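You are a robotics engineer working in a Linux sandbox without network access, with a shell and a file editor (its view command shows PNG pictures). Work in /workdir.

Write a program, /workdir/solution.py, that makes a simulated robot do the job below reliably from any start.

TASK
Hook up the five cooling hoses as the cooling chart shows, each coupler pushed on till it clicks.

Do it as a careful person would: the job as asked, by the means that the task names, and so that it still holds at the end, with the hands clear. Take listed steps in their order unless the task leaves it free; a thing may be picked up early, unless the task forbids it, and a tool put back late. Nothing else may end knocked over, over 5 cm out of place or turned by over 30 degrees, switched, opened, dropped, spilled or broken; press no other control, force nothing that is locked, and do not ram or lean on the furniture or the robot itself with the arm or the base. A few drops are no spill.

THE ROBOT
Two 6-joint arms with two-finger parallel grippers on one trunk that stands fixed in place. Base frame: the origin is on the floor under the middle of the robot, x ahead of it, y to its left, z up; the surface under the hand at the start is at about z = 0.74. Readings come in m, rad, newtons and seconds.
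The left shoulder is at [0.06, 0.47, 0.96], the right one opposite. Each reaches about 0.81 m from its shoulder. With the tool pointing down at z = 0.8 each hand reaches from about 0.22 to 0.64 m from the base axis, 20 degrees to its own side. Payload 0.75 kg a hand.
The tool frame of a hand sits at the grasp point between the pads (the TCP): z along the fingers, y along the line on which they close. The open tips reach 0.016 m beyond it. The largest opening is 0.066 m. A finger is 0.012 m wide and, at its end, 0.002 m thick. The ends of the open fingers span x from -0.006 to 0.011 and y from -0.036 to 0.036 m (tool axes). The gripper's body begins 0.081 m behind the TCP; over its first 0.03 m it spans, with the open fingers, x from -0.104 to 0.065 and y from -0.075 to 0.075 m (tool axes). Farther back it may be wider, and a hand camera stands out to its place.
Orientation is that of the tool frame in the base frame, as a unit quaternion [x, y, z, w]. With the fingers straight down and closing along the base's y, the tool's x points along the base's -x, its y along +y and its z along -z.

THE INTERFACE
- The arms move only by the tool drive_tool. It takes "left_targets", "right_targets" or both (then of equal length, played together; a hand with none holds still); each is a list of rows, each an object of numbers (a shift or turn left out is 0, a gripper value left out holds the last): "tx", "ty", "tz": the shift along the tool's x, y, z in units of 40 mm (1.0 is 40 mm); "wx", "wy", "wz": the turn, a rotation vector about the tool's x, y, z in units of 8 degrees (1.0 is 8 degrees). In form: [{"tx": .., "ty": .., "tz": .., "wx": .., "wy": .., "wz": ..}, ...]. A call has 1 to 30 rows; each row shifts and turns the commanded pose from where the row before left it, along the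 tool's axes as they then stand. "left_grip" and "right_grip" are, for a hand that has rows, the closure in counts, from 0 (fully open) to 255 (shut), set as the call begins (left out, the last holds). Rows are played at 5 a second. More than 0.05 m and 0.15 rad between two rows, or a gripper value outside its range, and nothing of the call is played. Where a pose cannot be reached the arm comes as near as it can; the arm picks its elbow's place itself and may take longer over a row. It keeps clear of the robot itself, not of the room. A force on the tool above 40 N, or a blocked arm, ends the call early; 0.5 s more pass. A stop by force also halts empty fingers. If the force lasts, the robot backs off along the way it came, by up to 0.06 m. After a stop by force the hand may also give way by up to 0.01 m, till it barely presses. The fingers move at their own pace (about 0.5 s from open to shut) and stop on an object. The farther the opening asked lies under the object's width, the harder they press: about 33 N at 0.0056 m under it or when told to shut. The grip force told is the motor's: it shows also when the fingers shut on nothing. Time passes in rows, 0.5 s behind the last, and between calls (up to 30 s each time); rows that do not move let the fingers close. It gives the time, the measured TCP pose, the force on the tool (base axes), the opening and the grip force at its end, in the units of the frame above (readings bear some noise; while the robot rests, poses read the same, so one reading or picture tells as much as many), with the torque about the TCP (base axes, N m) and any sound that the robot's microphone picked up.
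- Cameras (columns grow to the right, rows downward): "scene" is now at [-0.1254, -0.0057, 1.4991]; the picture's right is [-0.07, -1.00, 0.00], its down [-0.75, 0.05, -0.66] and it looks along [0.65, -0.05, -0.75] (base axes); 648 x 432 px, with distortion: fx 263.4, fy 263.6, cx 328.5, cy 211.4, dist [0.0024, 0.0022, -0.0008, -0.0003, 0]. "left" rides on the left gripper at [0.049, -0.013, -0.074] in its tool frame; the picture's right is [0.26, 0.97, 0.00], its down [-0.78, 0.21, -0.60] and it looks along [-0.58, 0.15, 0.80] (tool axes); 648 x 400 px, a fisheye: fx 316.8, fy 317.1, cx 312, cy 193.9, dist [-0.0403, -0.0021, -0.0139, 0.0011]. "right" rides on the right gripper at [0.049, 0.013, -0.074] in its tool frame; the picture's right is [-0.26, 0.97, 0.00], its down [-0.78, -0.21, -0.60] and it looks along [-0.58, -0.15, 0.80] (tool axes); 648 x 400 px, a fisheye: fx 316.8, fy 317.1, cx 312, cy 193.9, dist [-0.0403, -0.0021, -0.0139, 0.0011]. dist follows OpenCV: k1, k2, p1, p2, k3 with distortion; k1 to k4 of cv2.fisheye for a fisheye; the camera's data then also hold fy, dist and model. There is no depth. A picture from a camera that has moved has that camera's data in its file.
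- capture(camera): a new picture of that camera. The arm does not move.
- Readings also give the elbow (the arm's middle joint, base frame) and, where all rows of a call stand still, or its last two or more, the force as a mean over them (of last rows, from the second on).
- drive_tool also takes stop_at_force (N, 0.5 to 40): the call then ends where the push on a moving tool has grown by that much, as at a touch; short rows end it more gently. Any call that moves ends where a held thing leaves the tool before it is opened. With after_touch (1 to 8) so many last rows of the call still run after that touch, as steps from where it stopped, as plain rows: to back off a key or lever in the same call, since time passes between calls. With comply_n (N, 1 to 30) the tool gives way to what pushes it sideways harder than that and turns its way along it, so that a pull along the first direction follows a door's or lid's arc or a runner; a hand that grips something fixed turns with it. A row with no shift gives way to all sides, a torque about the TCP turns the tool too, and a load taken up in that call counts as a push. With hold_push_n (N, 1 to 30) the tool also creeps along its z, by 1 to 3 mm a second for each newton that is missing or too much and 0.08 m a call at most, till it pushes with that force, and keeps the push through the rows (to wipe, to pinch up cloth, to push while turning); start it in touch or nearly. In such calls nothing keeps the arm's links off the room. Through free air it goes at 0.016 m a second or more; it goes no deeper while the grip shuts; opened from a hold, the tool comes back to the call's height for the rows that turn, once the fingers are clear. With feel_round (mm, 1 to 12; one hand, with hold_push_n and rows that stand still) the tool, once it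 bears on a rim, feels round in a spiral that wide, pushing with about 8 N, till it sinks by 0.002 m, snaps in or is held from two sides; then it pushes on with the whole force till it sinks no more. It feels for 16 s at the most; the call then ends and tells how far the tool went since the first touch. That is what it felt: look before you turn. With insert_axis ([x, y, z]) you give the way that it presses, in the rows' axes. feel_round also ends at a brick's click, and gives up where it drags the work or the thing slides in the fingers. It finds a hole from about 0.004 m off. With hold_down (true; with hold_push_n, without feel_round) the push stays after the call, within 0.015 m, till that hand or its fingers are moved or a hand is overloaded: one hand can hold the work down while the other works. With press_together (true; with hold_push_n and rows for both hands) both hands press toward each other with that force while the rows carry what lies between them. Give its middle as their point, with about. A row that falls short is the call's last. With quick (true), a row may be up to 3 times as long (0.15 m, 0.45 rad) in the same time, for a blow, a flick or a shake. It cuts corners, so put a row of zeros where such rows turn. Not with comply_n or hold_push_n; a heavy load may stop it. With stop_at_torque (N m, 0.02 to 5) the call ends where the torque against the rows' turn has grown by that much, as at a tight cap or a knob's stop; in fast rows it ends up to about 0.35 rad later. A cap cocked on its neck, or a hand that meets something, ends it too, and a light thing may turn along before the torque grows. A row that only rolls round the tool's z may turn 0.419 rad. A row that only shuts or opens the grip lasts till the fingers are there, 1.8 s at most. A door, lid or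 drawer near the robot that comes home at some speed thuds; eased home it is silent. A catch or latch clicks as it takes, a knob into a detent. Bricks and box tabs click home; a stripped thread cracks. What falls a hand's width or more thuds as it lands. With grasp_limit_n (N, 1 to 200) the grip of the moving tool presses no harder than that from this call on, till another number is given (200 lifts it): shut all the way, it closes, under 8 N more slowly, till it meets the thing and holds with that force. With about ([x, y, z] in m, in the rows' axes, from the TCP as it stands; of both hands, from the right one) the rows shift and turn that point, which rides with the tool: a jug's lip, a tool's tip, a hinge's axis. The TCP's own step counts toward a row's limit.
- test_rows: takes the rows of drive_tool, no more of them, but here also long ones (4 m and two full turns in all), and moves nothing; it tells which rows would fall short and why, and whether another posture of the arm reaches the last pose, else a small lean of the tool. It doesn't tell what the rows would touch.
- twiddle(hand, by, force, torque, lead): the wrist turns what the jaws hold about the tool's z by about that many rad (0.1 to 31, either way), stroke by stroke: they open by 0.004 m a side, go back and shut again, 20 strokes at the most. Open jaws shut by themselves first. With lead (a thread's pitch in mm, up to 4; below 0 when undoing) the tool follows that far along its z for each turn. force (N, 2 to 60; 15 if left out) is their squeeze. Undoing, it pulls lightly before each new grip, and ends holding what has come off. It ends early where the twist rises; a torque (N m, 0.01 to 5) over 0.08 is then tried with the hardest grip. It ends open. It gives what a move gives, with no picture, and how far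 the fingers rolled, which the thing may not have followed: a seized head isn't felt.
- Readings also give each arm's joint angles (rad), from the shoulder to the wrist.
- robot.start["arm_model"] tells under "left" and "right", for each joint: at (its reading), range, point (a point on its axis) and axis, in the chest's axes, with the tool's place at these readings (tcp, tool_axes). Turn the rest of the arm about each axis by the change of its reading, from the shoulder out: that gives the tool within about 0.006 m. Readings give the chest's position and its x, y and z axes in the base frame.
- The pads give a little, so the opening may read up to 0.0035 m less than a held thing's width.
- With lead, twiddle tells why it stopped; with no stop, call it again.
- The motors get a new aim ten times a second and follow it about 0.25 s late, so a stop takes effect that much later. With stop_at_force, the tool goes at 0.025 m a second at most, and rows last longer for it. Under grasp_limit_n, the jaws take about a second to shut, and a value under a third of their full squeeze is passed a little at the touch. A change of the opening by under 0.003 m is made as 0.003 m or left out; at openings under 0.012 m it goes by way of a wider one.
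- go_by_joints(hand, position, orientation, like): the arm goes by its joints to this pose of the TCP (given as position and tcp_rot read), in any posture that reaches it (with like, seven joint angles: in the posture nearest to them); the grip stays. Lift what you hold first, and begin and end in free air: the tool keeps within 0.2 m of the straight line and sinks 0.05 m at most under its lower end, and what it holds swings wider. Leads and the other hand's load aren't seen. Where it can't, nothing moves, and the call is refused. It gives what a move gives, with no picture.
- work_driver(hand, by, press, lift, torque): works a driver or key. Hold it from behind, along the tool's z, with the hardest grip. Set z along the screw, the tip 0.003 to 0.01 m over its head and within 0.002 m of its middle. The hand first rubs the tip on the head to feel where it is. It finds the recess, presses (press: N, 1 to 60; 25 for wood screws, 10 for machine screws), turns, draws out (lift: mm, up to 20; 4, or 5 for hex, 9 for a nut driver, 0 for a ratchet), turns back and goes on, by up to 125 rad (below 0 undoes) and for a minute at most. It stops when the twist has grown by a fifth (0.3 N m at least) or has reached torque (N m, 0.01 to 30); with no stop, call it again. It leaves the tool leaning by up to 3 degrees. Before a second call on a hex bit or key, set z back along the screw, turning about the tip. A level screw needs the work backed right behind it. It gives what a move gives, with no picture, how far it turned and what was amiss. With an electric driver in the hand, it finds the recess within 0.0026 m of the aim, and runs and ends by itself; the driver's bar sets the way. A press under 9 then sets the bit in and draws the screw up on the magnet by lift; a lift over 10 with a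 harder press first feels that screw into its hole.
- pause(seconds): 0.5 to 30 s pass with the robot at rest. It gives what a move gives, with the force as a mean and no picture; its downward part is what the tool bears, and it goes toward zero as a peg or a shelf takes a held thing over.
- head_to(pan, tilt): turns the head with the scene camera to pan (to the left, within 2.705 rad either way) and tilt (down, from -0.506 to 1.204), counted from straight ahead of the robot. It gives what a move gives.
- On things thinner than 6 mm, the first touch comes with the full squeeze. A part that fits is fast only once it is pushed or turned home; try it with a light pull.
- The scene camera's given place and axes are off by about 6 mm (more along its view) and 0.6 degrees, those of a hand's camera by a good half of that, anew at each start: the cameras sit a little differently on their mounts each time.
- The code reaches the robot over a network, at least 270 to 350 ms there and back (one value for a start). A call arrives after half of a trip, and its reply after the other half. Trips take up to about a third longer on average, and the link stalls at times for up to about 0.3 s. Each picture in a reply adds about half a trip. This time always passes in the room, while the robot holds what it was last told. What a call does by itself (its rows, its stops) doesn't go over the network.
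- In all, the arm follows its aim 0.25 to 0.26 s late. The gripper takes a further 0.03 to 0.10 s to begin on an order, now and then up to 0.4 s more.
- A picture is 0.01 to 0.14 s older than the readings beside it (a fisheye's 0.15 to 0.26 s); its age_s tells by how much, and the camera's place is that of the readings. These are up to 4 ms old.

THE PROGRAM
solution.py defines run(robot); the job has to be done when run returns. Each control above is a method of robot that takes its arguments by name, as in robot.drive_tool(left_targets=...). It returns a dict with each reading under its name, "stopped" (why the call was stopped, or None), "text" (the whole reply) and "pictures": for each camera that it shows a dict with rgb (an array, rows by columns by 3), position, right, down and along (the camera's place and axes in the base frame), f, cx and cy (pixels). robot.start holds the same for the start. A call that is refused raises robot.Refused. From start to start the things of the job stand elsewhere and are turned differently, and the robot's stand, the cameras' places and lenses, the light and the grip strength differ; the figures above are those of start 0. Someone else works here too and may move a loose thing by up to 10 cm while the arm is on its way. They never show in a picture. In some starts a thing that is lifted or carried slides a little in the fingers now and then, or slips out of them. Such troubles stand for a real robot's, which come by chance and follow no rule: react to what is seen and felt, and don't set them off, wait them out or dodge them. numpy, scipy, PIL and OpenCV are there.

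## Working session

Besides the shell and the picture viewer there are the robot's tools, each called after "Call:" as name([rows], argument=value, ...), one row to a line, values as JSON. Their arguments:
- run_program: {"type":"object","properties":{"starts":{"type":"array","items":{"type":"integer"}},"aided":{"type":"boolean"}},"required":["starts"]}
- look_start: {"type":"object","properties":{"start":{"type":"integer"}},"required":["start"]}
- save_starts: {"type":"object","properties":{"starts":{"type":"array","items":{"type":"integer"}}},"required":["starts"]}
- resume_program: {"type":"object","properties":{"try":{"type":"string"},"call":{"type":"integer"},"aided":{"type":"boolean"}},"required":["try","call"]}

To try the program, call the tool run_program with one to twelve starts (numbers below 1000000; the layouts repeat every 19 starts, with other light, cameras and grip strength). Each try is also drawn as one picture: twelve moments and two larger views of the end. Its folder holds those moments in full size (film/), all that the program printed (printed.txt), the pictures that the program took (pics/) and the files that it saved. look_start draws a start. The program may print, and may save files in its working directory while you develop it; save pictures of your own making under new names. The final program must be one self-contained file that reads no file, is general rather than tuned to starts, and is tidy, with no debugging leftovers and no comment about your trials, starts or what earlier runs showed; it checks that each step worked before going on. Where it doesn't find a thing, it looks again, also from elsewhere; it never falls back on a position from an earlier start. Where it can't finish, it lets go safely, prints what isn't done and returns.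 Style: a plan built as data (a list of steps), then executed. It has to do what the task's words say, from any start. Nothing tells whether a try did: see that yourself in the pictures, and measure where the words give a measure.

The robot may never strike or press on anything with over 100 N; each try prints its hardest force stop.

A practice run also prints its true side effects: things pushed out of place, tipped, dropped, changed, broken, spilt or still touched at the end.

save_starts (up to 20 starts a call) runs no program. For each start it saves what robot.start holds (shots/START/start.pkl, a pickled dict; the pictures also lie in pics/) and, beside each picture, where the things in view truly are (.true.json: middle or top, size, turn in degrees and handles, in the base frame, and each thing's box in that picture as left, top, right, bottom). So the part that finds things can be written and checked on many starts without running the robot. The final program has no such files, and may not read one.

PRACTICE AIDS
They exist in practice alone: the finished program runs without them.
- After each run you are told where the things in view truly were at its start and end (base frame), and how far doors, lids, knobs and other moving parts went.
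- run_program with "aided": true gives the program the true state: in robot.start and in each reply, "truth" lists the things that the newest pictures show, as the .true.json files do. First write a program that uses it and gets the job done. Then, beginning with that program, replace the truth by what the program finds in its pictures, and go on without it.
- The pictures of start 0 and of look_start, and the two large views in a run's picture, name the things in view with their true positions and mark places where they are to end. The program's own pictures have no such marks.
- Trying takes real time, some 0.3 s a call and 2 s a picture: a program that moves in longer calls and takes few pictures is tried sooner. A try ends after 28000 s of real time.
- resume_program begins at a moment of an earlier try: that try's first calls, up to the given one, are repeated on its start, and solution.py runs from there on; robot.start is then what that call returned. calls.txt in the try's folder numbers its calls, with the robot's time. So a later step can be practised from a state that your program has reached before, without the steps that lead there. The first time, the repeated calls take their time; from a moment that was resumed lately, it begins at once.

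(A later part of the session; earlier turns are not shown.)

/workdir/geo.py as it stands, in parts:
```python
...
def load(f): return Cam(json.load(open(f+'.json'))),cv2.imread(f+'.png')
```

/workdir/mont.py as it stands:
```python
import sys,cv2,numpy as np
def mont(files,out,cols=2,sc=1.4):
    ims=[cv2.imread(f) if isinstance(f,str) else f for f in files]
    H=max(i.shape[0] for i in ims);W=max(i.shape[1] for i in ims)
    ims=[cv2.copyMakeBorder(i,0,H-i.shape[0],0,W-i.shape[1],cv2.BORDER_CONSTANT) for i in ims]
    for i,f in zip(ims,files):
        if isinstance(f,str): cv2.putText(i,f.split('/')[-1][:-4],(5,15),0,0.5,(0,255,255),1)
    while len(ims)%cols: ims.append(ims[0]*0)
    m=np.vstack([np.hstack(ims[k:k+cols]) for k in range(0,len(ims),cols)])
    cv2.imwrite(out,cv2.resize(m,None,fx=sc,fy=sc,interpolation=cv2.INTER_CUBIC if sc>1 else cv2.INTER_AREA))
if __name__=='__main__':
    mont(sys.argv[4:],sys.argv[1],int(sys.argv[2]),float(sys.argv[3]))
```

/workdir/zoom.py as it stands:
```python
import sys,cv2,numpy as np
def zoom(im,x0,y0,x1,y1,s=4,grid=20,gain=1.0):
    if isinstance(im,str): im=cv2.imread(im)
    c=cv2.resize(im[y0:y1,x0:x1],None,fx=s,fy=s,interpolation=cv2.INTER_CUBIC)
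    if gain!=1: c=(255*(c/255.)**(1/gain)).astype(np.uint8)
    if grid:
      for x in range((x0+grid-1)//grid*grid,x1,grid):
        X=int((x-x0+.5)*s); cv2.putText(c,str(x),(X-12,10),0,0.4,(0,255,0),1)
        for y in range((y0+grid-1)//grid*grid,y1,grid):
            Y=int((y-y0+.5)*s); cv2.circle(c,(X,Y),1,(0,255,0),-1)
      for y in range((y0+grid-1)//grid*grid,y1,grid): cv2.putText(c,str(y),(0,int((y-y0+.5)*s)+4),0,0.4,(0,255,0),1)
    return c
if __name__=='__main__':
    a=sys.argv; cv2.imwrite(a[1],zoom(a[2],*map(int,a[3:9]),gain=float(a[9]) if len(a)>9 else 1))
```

Call:
run_program(starts=[1,2,3,7], aided=true)

```text
start 1: the program ran to its end; ended at 137 s after 108 calls; force stops 0; side effects: none; picture: runs/013_start1/film.png
truly, at the start (base frame, m): blue hose middle [0.298, 0.319, 0.746]; blue hose coupler middle [0.393, 0.402, 0.75], turned -74.0 degrees; blue hose coupler middle [0.422, 0.298, 0.75], turned -74.0 degrees; blue hose middle [0.32, 0.047, 0.749]; blue hose coupler middle [0.435, 0.029, 0.75], turned -121.0 degrees; blue hose coupler middle [0.418, -0.015, 0.75], turned -99.0 degrees; black hose middle [0.343, -0.357, 0.746]; black hose coupler middle [0.461, -0.309, 0.75], turned -93.0 degrees; black hose coupler middle [0.454, -0.417, 0.75], turned -93.0 degrees; red hose middle [0.291, 0.137, 0.748]; red hose coupler middle [0.396, 0.215, 0.75], turned -73.0 degrees; red hose coupler middle [0.404, 0.121, 0.752], turned -68.0 degrees; red hose middle [0.295, -0.203, 0.746]; red hose coupler middle [0.392, -0.122, 0.75], turned -75.0 degrees; red hose coupler middle [0.419, -0.226, 0.75], turned -75.0 degrees
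truly, at the end (base frame, m): blue hose middle [0.298, 0.319, 0.746]; blue hose coupler middle [0.393, 0.402, 0.75], turned -74.0 degrees; blue hose coupler middle [0.422, 0.298, 0.75], turned -74.0 degrees; blue hose middle [0.32, 0.048, 0.749]; blue hose coupler middle [0.433, 0.031, 0.75], turned -122.0 degrees; blue hose coupler middle [0.418, -0.015, 0.75], turned -99.0 degrees; black hose middle [0.343, -0.357, 0.746]; black hose coupler middle [0.461, -0.309, 0.75], turned -93.0 degrees; black hose coupler middle [0.454, -0.417, 0.75], turned -93.0 degrees; red hose middle [0.29, 0.138, 0.748]; red hose coupler middle [0.396, 0.215, 0.75], turned -73.0 degrees; red hose coupler middle [0.404, 0.122, 0.751], turned -70.0 degrees; red hose middle [0.295, -0.203, 0.746]; red hose coupler middle [0.392, -0.122, 0.75], turned -75.0 degrees; red hose coupler middle [0.419, -0.226, 0.75], turned -75.0 degrees
jump left [ 0.12 -0.39  1.99  0.    1.54  0.12] [-0.005  0.016 -0.001  0.002 -0.001 -0.007] 1.9 None
jump right [-0.12 -0.39  1.99  0.    1.54 -0.12] [ 0.007  0.017 -0.001 -0.002  0.004  0.003] 4.1 None
jump left [-0.14  0.14  1.97  0.03  0.87 -0.16] [0.004 0.004 0.018 0.    0.002 0.001] 8.0 None
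jump left [-0.68  0.13  2.16  0.72  0.67 -1.5 ] [ 0.005  0.02  -0.    -0.008  0.003  0.009] 19.8 None
jump left [-0.91  0.24  1.99  0.68  0.83 -1.65] [ 0.001  0.005  0.017  0.001 -0.003  0.005] 26.9 None
jump left [-0.94  0.53  1.51  0.33  0.64 -0.62] [ 0.004  0.007  0.019  0.005  0.006 -0.008] 34.4 None
jump left [-0.65  0.11  2.07  0.57  0.6  -1.07] [-0.005  0.026 -0.002 -0.006  0.002  0.01 ] 41.9 None
jump left [ 0.12 -0.39  1.99  0.    1.54  0.12] [-0.005  0.017 -0.     0.002  0.001 -0.005] 71.4 None
jump right [ 0.14  0.14  1.97 -0.03  0.87  0.16] [-0.005  0.004  0.019  0.003  0.002 -0.008] 73.2 None
jump right [ 0.53  0.15  2.13 -0.62  0.49  1.07] [-0.005  0.005 -0.003  0.014  0.008 -0.017] 84.9 None
jump right [ 0.71  0.14  2.14 -0.54  0.44  0.9 ] [-0.004  0.022  0.003 -0.003 -0.001  0.006] 91.9 None
jump right [ 1.09  0.74  1.13 -0.55  1.15  1.45] [-0.002  0.007  0.022 -0.002 -0.007 -0.004] 99.8 None
jump right [ 0.6   0.08  2.12 -0.55  0.57  1.02] [ 0.004  0.027 -0.001  0.002  0.003  0.005] 107.7 None
jump right [-0.12 -0.39  1.99  0.    1.54 -0.12] [ 0.006  0.013  0.004 -0.003 -0.005  0.007] 137.1 None

start 2: the program ran to its end; ended at 125 s after 102 calls; force stops 0; side effects: none; picture: runs/013_start2/film.png
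truly, at the start (base frame, m): blue hose middle [0.323, 0.318, 0.746]; blue hose coupler middle [0.449, 0.319, 0.75], turned -115.0 degrees; blue hose coupler middle [0.404, 0.221, 0.75], turned -115.0 degrees; blue hose middle [0.327, -0.02, 0.749]; blue hose coupler middle [0.446, -0.014, 0.75], turned -113.0 degrees; blue hose coupler middle [0.427, -0.09, 0.75], turned -102.0 degrees; black hose middle [0.337, -0.364, 0.746]; black hose coupler middle [0.458, -0.33, 0.75], turned -99.0 degrees; black hose coupler middle [0.44, -0.436, 0.75], turned -99.0 degrees; red hose middle [0.358, -0.006, 0.746]; red hose coupler middle [0.466, 0.058, 0.75], turned -84.0 degrees; red hose coupler middle [0.477, -0.049, 0.75], turned -84.0 degrees; red hose middle [0.378, -0.179, 0.746]; red hose coupler middle [0.504, -0.173, 0.75], turned -113.0 degrees; red hose coupler middle [0.463, -0.272, 0.75], turned -113.0 degrees
truly, at the end (base frame, m): blue hose middle [0.323, 0.318, 0.746]; blue hose coupler middle [0.449, 0.319, 0.75], turned -115.0 degrees; blue hose coupler middle [0.404, 0.221, 0.75], turned -115.0 degrees; blue hose middle [0.327, -0.02, 0.749]; blue hose coupler middle [0.446, -0.014, 0.75], turned -113.0 degrees; blue hose coupler middle [0.427, -0.09, 0.75], turned -102.0 degrees; black hose middle [0.337, -0.364, 0.746]; black hose coupler middle [0.458, -0.33, 0.75], turned -99.0 degrees; black hose coupler middle [0.44, -0.436, 0.75], turned -99.0 degrees; red hose middle [0.358, -0.006, 0.746]; red hose coupler middle [0.466, 0.058, 0.75], turned -84.0 degrees; red hose coupler middle [0.477, -0.049, 0.75], turned -84.0 degrees; red hose middle [0.378, -0.179, 0.746]; red hose coupler middle [0.504, -0.173, 0.75], turned -112.0 degrees;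 red hose coupler middle [0.463, -0.272, 0.75], turned -113.0 degrees
jump left [ 0.12 -0.39  1.99  0.    1.54  0.12] [-0.008  0.016 -0.001  0.002  0.003 -0.008] 2.1 None
jump right [-0.12 -0.39  1.99  0.    1.54 -0.12] [ 0.004  0.015  0.003 -0.002 -0.002  0.   ] 3.9 None
jump left [-0.14  0.14  1.97  0.03  0.87 -0.16] [ 0.001  0.004  0.016  0.003  0.004 -0.003] 7.7 None
jump left [-0.7   0.1   2.2   0.38  0.36 -0.58] [ 0.004  0.024  0.002 -0.008  0.002  0.008] 19.1 None
jump left [-0.97  0.67  1.25  0.54  1.02 -1.32] [ 0.003  0.007  0.02  -0.008 -0.004  0.009] 26.8 None
jump left [-0.61  0.31  1.78  0.48  0.66 -0.93] [-0.001  0.031 -0.002 -0.006  0.006 -0.004] 33.9 None
jump left [ 0.12 -0.39  1.99  0.    1.54  0.12] [-0.006  0.011  0.004  0.003 -0.005 -0.008] 62.4 None
jump right [ 0.14  0.14  1.97 -0.03  0.87  0.16] [-0.005  0.003  0.016  0.003  0.007 -0.002] 64.2 None
jump right [ 0.51  0.13  2.15 -0.66  0.53  1.19] [-0.002  0.012  0.002 -0.004  0.006  0.006] 75.4 None
jump right [ 0.69  0.29  1.92 -0.67  0.79  1.53] [-0.004  0.006  0.016  0.004 -0.005 -0.009] 82.5 None
jump right [ 1.01  0.55  1.47 -0.59  1.01  1.51] [ 0.     0.003  0.025 -0.001 -0.011  0.007] 89.6 None
jump right [ 0.44  0.2   1.94 -0.42  0.55  0.74] [ 0.003  0.029 -0.003  0.002  0.011 -0.   ] 96.7 None
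jump right [-0.12 -0.39  1.99  0.    1.54 -0.12] [ 0.004  0.016  0.001 -0.002 -0.001  0.004] 125.2 None

start 3: the program ran to its end; ended at 142 s after 108 calls; force stops 0; side effects: none; picture: runs/013_start3/film.png
truly, at the start (base frame, m): blue hose middle [0.273, 0.392, 0.746]; blue hose coupler middle [0.398, 0.378, 0.75], turned -122.0 degrees; blue hose coupler middle [0.341, 0.286, 0.75], turned -122.0 degrees; blue hose middle [0.329, -0.01, 0.746]; blue hose coupler middle [0.422, 0.06, 0.75], turned -85.0 degrees; blue hose coupler middle [0.461, -0.051, 0.75], turned -88.0 degrees; black hose middle [0.329, -0.363, 0.746]; black hose coupler middle [0.448, -0.32, 0.75], turned -95.0 degrees; black hose coupler middle [0.438, -0.427, 0.75], turned -95.0 degrees; red hose middle [0.259, 0.203, 0.746]; red hose coupler middle [0.385, 0.211, 0.75], turned -112.0 degrees; red hose coupler middle [0.345, 0.111, 0.75], turned -112.0 degrees; red hose middle [0.322, -0.013, 0.752]; red hose coupler middle [0.454, 0.002, 0.75], turned -107.0 degrees; red hose coupler middle [0.407, -0.1, 0.75], turned -107.0 degrees
truly, at the end (base frame, m): blue hose middle [0.273, 0.392, 0.746]; blue hose coupler middle [0.398, 0.378, 0.75], turned -122.0 degrees; blue hose coupler middle [0.341, 0.286, 0.75], turned -122.0 degrees; blue hose middle [0.329, -0.01, 0.746]; blue hose coupler middle [0.422, 0.06, 0.75], turned -85.0 degrees; blue hose coupler middle [0.461, -0.051, 0.75], turned -88.0 degrees; black hose middle [0.329, -0.363, 0.746]; black hose coupler middle [0.448, -0.32, 0.75], turned -95.0 degrees; black hose coupler middle [0.438, -0.427, 0.75], turned -95.0 degrees; red hose middle [0.259, 0.203, 0.746]; red hose coupler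 middle [0.385, 0.211, 0.75], turned -112.0 degrees; red hose coupler middle [0.345, 0.111, 0.75], turned -112.0 degrees; red hose middle [0.322, -0.013, 0.752]; red hose coupler middle [0.454, 0.002, 0.75], turned -107.0 degrees; red hose coupler middle [0.407, -0.1, 0.75], turned -107.0 degrees
jump left [ 0.12 -0.39  1.99  0.    1.54  0.12] [-0.008  0.014  0.002  0.002  0.001 -0.01 ] 2.0 None
jump right [-0.12 -0.39  1.99  0.    1.54 -0.12] [0.006 0.015 0.    0.    0.001 0.002] 4.3 None
jump left [-0.14  0.14  1.96  0.03  0.87 -0.16] [ 0.001  0.004  0.017  0.005  0.005 -0.002] 8.2 None
jump left [-0.59 -0.16  2.52  0.06  0.26 -0.09] [ 0.005  0.018 -0.     0.001  0.003 -0.006] 20.4 None
jump left [-0.78  0.08  2.22  0.52  0.4  -0.84] [ 0.005  0.003  0.019  0.001 -0.002 -0.002] 27.9 None
jump left [-1.04  0.58  1.42  0.57  0.98 -1.41] [ 0.002  0.009  0.016 -0.004  0.004  0.008] 35.7 None
jump left [-0.62  0.12  2.07  0.55  0.59 -1.02] [-0.004  0.027 -0.003 -0.006  0.008 -0.001] 43.4 None
jump left [ 0.12 -0.39  1.99  0.    1.54  0.12] [-0.007  0.017 -0.001  0.006  0.002 -0.012] 73.5 None
jump right [ 0.14  0.14  1.96 -0.03  0.87  0.16] [-0.002  0.005  0.016 -0.003  0.006  0.004] 75.3 None
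jump right [ 0.53  0.11  2.18 -0.65  0.5   1.14] [-0.004  0.025 -0.003  0.01   0.006 -0.007] 87.3 None
jump right [ 1.04  0.52  1.52 -0.6   1.05  1.63] [-0.001  0.006  0.02   0.001 -0.007 -0.005] 95.1 None
jump right [ 1.06  0.97  0.69 -0.52  1.38  1.43] [-0.004  0.006  0.03  -0.004 -0.009  0.011] 103.0 None
jump right [ 0.61  0.11  2.07 -0.55  0.58  1.01] [ 0.007  0.026 -0.001 -0.001  0.004  0.016] 111.7 None
jump right [-0.12 -0.39  1.99  0.    1.54 -0.12] [ 0.009  0.014  0.    -0.005 -0.003  0.014] 141.4 None

start 7: the program ran to its end; ended at 126 s after 102 calls; force stops 0; side effects: none; picture: runs/013_start7/film.png
truly, at the start (base frame, m): blue hose middle [0.433, 0.334, 0.746]; blue hose coupler middle [0.559, 0.329, 0.75], turned -117.0 degrees; blue hose coupler middle [0.509, 0.233, 0.75], turned -117.0 degrees; blue hose middle [0.396, -0.18, 0.746]; blue hose coupler middle [0.513, -0.133, 0.75], turned -94.0 degrees; blue hose coupler middle [0.507, -0.241, 0.75], turned -94.0 degrees; black hose middle [0.328, -0.327, 0.746]; black hose coupler middle [0.433, -0.257, 0.75], turned -82.0 degrees; black hose coupler middle [0.449, -0.364, 0.75], turned -82.0 degrees; red hose middle [0.375, 0.0, 0.746]; red hose coupler middle [0.449, 0.102, 0.75], turned -61.0 degrees; red hose coupler middle [0.501, 0.007, 0.75], turned -61.0 degrees; red hose middle [0.286, -0.141, 0.749]; red hose coupler middle [0.398, -0.106, 0.75], turned -102.0 degrees; red hose coupler middle [0.4, -0.2, 0.751], turned -95.0 degrees
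truly, at the end (base frame, m): blue hose middle [0.433, 0.334, 0.746]; blue hose coupler middle [0.559, 0.329, 0.75], turned -117.0 degrees; blue hose coupler middle [0.509, 0.233, 0.75], turned -117.0 degrees; blue hose middle [0.396, -0.18, 0.746]; blue hose coupler middle [0.513, -0.133, 0.75], turned -94.0 degrees; blue hose coupler middle [0.507, -0.241, 0.75], turned -94.0 degrees; black hose middle [0.328, -0.327, 0.746]; black hose coupler middle [0.433, -0.257, 0.75], turned -82.0 degrees; black hose coupler middle [0.449, -0.364, 0.75], turned -82.0 degrees; red hose middle [0.375, 0.0, 0.746]; red hose coupler middle [0.449, 0.102, 0.75], turned -61.0 degrees; red hose coupler middle [0.501, 0.007, 0.75], turned -61.0 degrees; red hose middle [0.286, -0.141, 0.749]; red hose coupler middle [0.398, -0.106, 0.75], turned -102.0 degrees; red hose coupler middle [0.4, -0.2, 0.751], turned -95.0 degrees
jump left [ 0.13 -0.39  1.99  0.    1.54  0.13] [-0.005  0.017 -0.     0.     0.002 -0.007] 2.1 None
jump right [-0.12 -0.39  1.99  0.    1.54 -0.12] [ 0.009  0.017  0.    -0.003  0.005  0.007] 4.3 None
jump left [-0.14  0.14  1.96  0.03  0.87 -0.16] [ 0.003  0.007  0.012 -0.001  0.012  0.007] 8.0 None
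jump left [-0.49  0.31  1.88  0.02  0.43 -0.04] [ 0.003  0.006  0.017 -0.005  0.008  0.005] 19.7 None
jump left [-0.97  0.66  1.27  0.56  1.21 -1.68] [ 0.003  0.009  0.017 -0.004 -0.003  0.009] 27.4 None
jump left [-0.76  0.34  1.73  0.53  0.75 -1.1 ] [-0.002  0.033 -0.003 -0.002  0.009 -0.008] 34.5 None
jump left [ 0.13 -0.39  1.99  0.    1.54  0.13] [-0.01   0.017 -0.     0.008 -0.001 -0.013] 62.6 None
jump right [ 0.14  0.14  1.96 -0.03  0.87  0.16] [-0.005  0.004  0.016 -0.     0.003 -0.004] 64.4 None
jump right [ 0.65  0.13  2.15 -0.58  0.46  0.99] [-0.005  0.009 -0.002  0.011  0.011 -0.012] 76.0 None
jump right [ 0.62  0.35  1.81 -0.56  0.64  1.09] [ 0.006  0.003  0.023 -0.007 -0.007 -0.003] 82.8 None
jump right [ 0.8   0.57  1.44 -0.53  0.85  1.17] [ 0.     0.006  0.021 -0.002 -0.003 -0.002] 89.9 None
jump right [ 0.32  0.06  2.14 -0.36  0.46  0.6 ] [ 0.002  0.024 -0.004  0.008  0.011 -0.004] 97.2 None
jump right [-0.12 -0.39  1.99  0.    1.54 -0.12] [ 0.002  0.011  0.003  0.001 -0.004  0.004] 125.3 None
```

```bash
cd /workdir
ls runs/013_start2/pics/*.png | tr '\n' ' '; python - <<'EOF'
import pickle,cv2
from mont import mont
ims=[]
for s in (1,2,3,7):
    D=pickle.load(open(f'runs/013_start{s}/log.pkl','rb'))
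    L=[l for l in D['log'] if l['tag']=='port' and l['side']==('left' if s in(1,3) else 'right')]
    k={1:0,2:3,3:6,7:6}[s]
    for l in L[k:k+3]: ims.append(l['reply']['pictures'][l['side']]['rgb'][...,::-1].copy())
mont(ims,'v/a.png',3,1.0)
EOF
```

```text
runs/013_start2/pics/000_left.png runs/013_start2/pics/000_right.png runs/013_start2/pics/000_scene.png runs/013_start2/pics/005_scene.png runs/013_start2/pics/008_left.png runs/013_start2/pics/011_left.png runs/013_start2/pics/013_left.png runs/013_start2/pics/015_left.png runs/013_start2/pics/020_left.png runs/013_start2/pics/023_left.png runs/013_start2/pics/028_left.png runs/013_start2/pics/030_left.png runs/013_start2/pics/035_left.png runs/013_start2/pics/037_left.png runs/013_start2/pics/040_left.png runs/013_start2/pics/043_left.png runs/013_start2/pics/046_left.png runs/013_start2/pics/048_left.png runs/013_start2/pics/052_left.png runs/013_start2/pics/054_left.png runs/013_start2/pics/057_left.png runs/013_start2/pics/064_right.png runs/013_start2/pics/067_right.png runs/013_start2/pics/069_right.png runs/013_start2/pics/071_right.png runs/013_start2/pics/076_right.png runs/013_start2/pics/079_right.png runs/013_start2/pics/084_right.png runs/013_start2/pics/086_right.png runs/013_start2/pics/091_right.png runs/013_start2/pics/093_right.png runs/013_start2/pics/098_right.png runs/013_start2/pics/101_right.png runs/013_start2/pics/103_right.png runs/013_start2/pics/107_right.png runs/013_start2/pics/109_right.png runs/013_start2/pics/111_right.png runs/013_start2/pics/115_right.png runs/013_start2/pics/117_right.png runs/013_start2/pics/120_right.png 
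```

View /workdir/v/a.png

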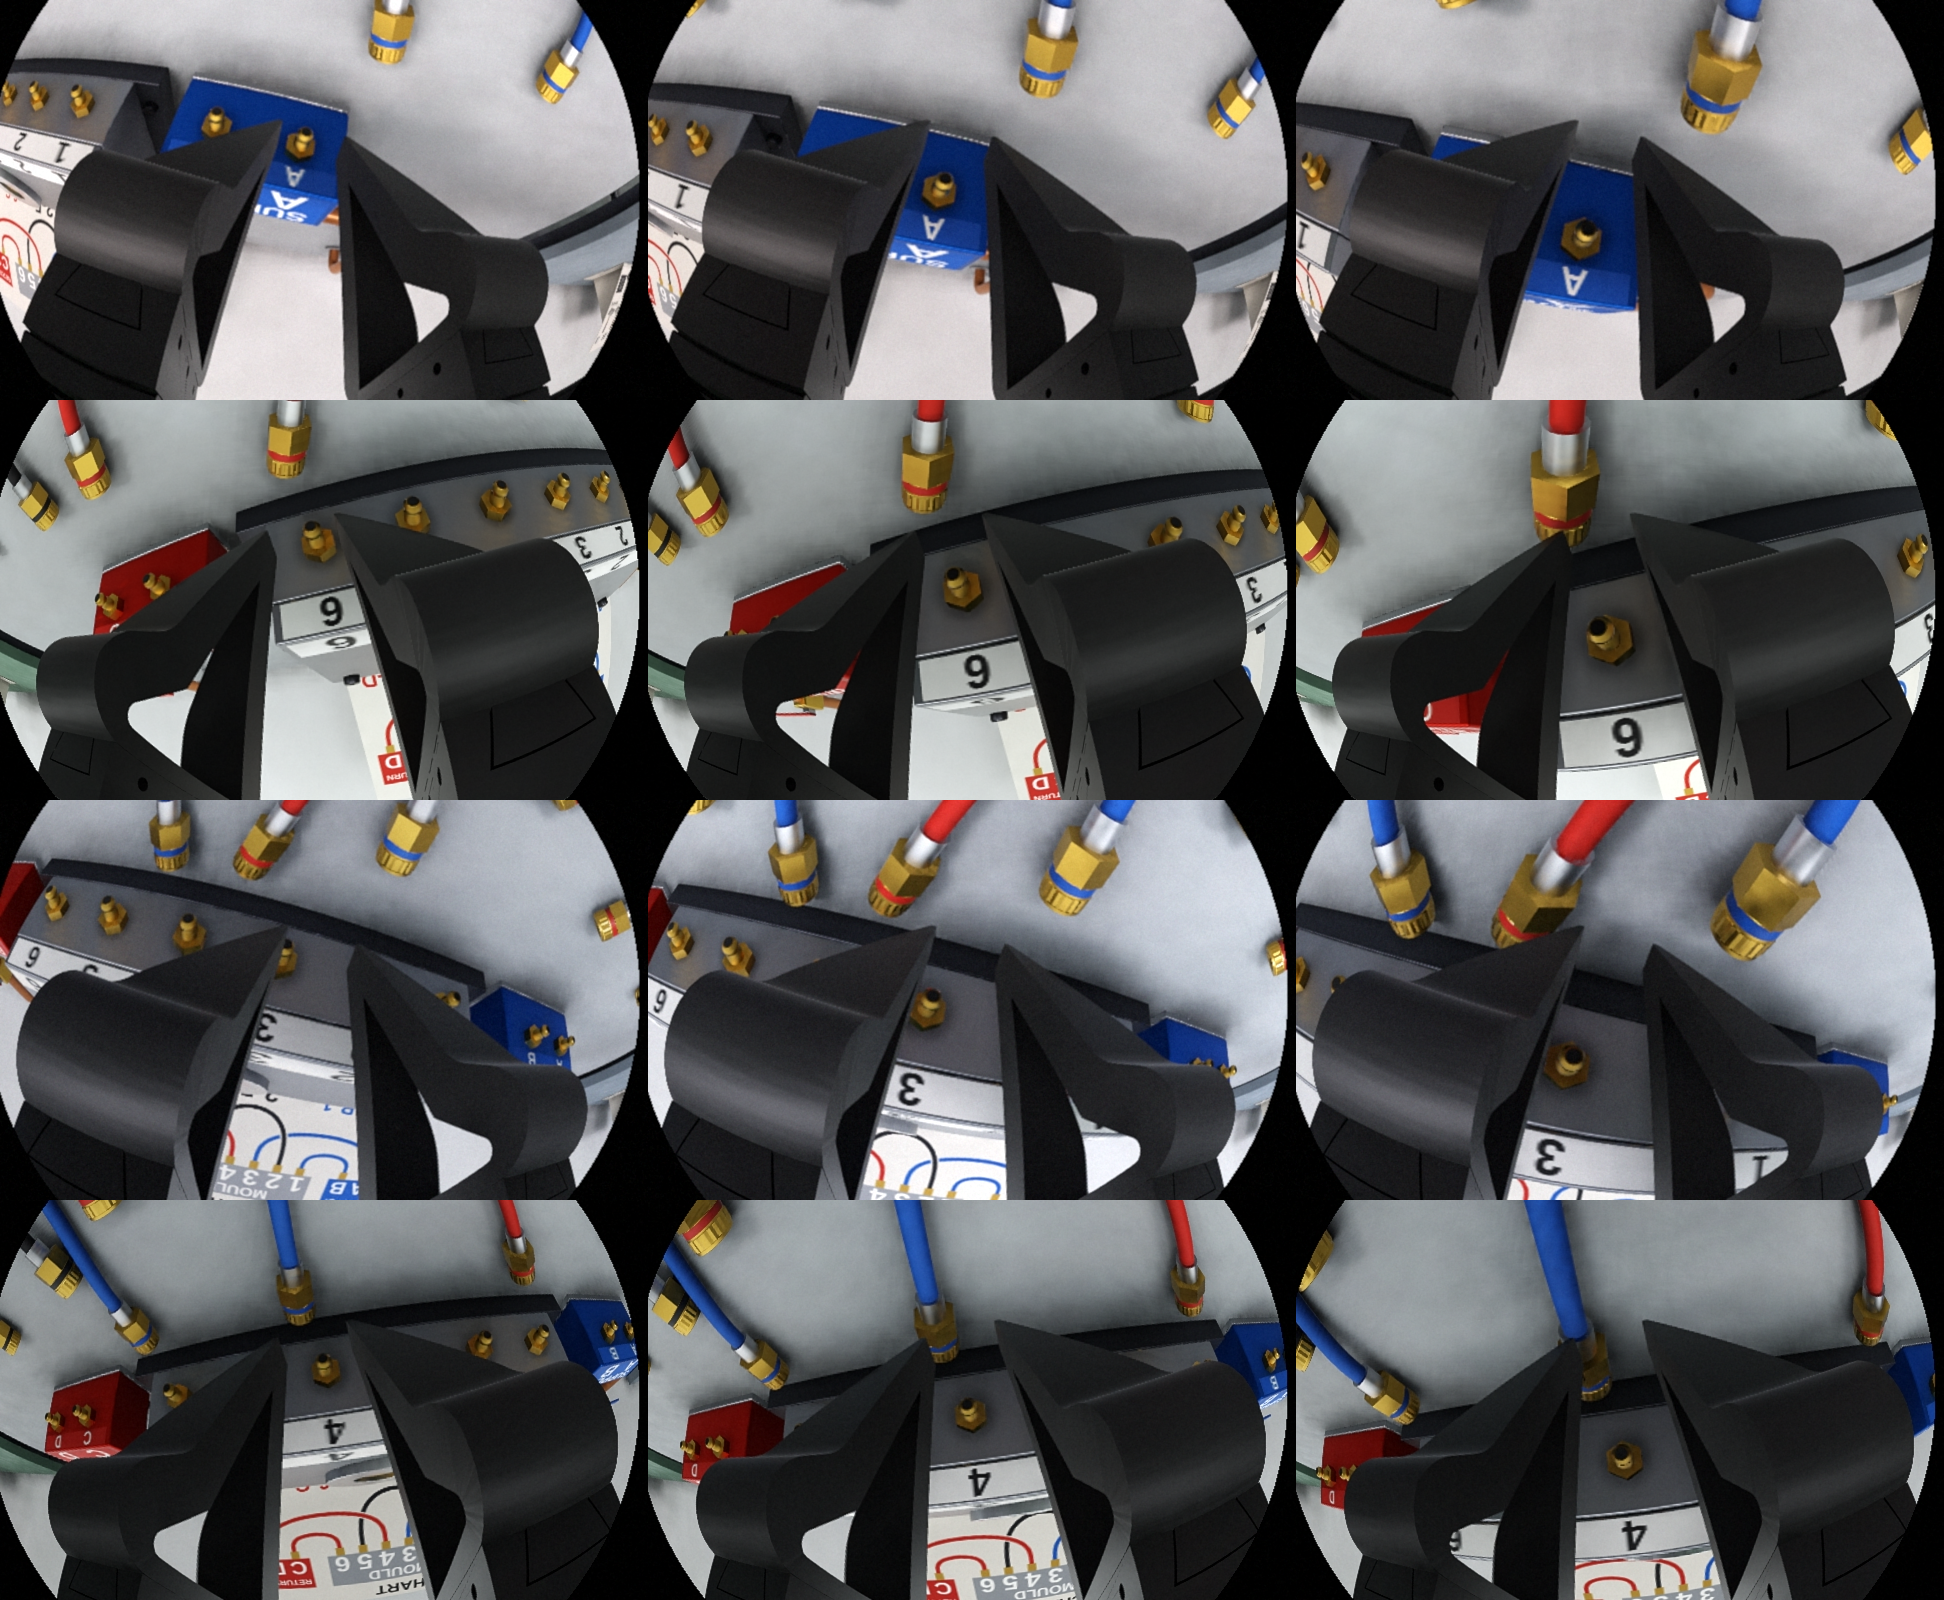

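```bash
cd /workdir && python - <<'EOF'
import pickle,cv2
from mont import mont
from zoom import zoom
D=pickle.load(open(f'runs/013_start1/log.pkl','rb'))
L=[l for l in D['log'] if l['tag']=='fingers' and l['side']=='right']
print([l['gap'] for l in L])
ims=[zoom(l['reply']['pictures'][l['side']]['rgb'][...,::-1].copy(),0,80,648,400,2,40,1.8) for l in L[:3]]
mont(ims,'v/a.png',1,1.0)
EOF
```

```text
[0.066, 0.035, 0.021, 0.0]
```

View /workdir/v/a.png

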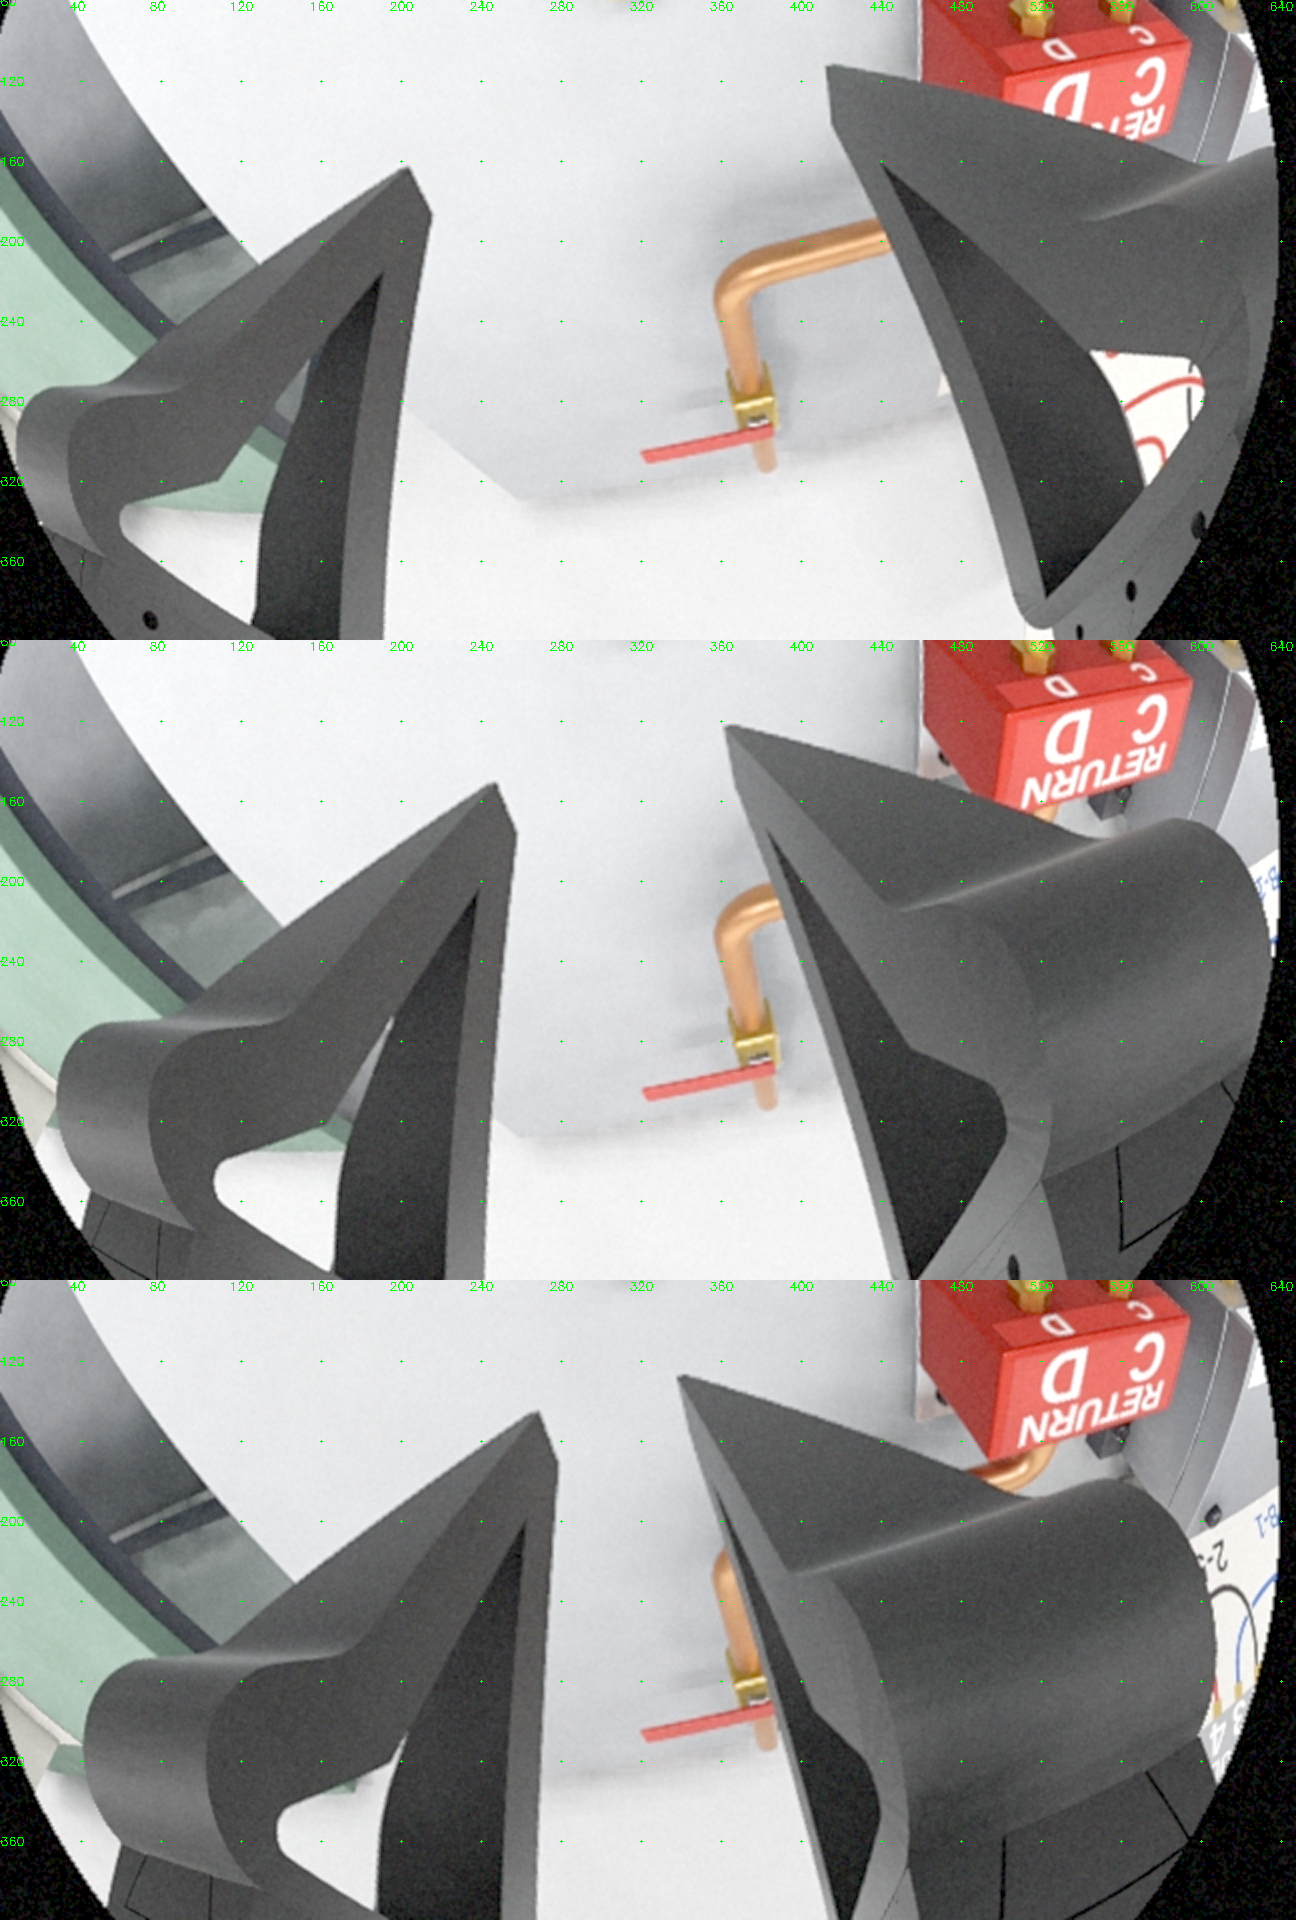

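```bash
cd /workdir && python - <<'EOF'
import pickle,cv2,numpy as np
from mont import mont
from zoom import zoom
ims=[];ims2=[]
for s,side,k,pts in ((1,'left',0,[(301,143),(291,188),(286,238)]),(2,'right',3,[(318,141),(315,188),(314,238)]),(3,'left',6,[(188,131),(280,210),(272,266)]),(7,'right',6,[(324,168),(321,214),(329,260)])):
    D=pickle.load(open(f'runs/013_start{s}/log.pkl','rb'))
    L=[l for l in D['log'] if l['tag']=='port' and l['side']==side]
    for l,(x,y) in zip(L[k:k+3],pts):
        im=l['reply']['pictures'][l['side']]['rgb'][...,::-1].copy()
        ims.append(zoom(im,x-36,y-36,x+36,y+36,4,0,1.3))
        f=cv2.GaussianBlur(im.astype(np.float32),(0,0),.6);b=(np.minimum(f[...,1],f[...,2])-f[...,0])/(f.sum(2)+25)
        ims.append(zoom(cv2.cvtColor((np.clip(b/.3,0,1)*255).astype(np.uint8),cv2.COLOR_GRAY2BGR),x-36,y-36,x+36,y+36,4,0))
mont(ims,'v/a.png',6,1.0)
ims=[]
for s in (1,2,3,7):
    D=pickle.load(open(f'runs/013_start{s}/log.pkl','rb'))
    L=[l for l in D['log'] if l['tag']=='coupler']
    for l in (L[0],L[3],L[-1]): ims.append(l['reply']['pictures'][l['side']]['rgb'][:270,:,::-1].copy())
mont(ims,'v/b.png',3,1.0)
EOF
```

```text
(no output)
```

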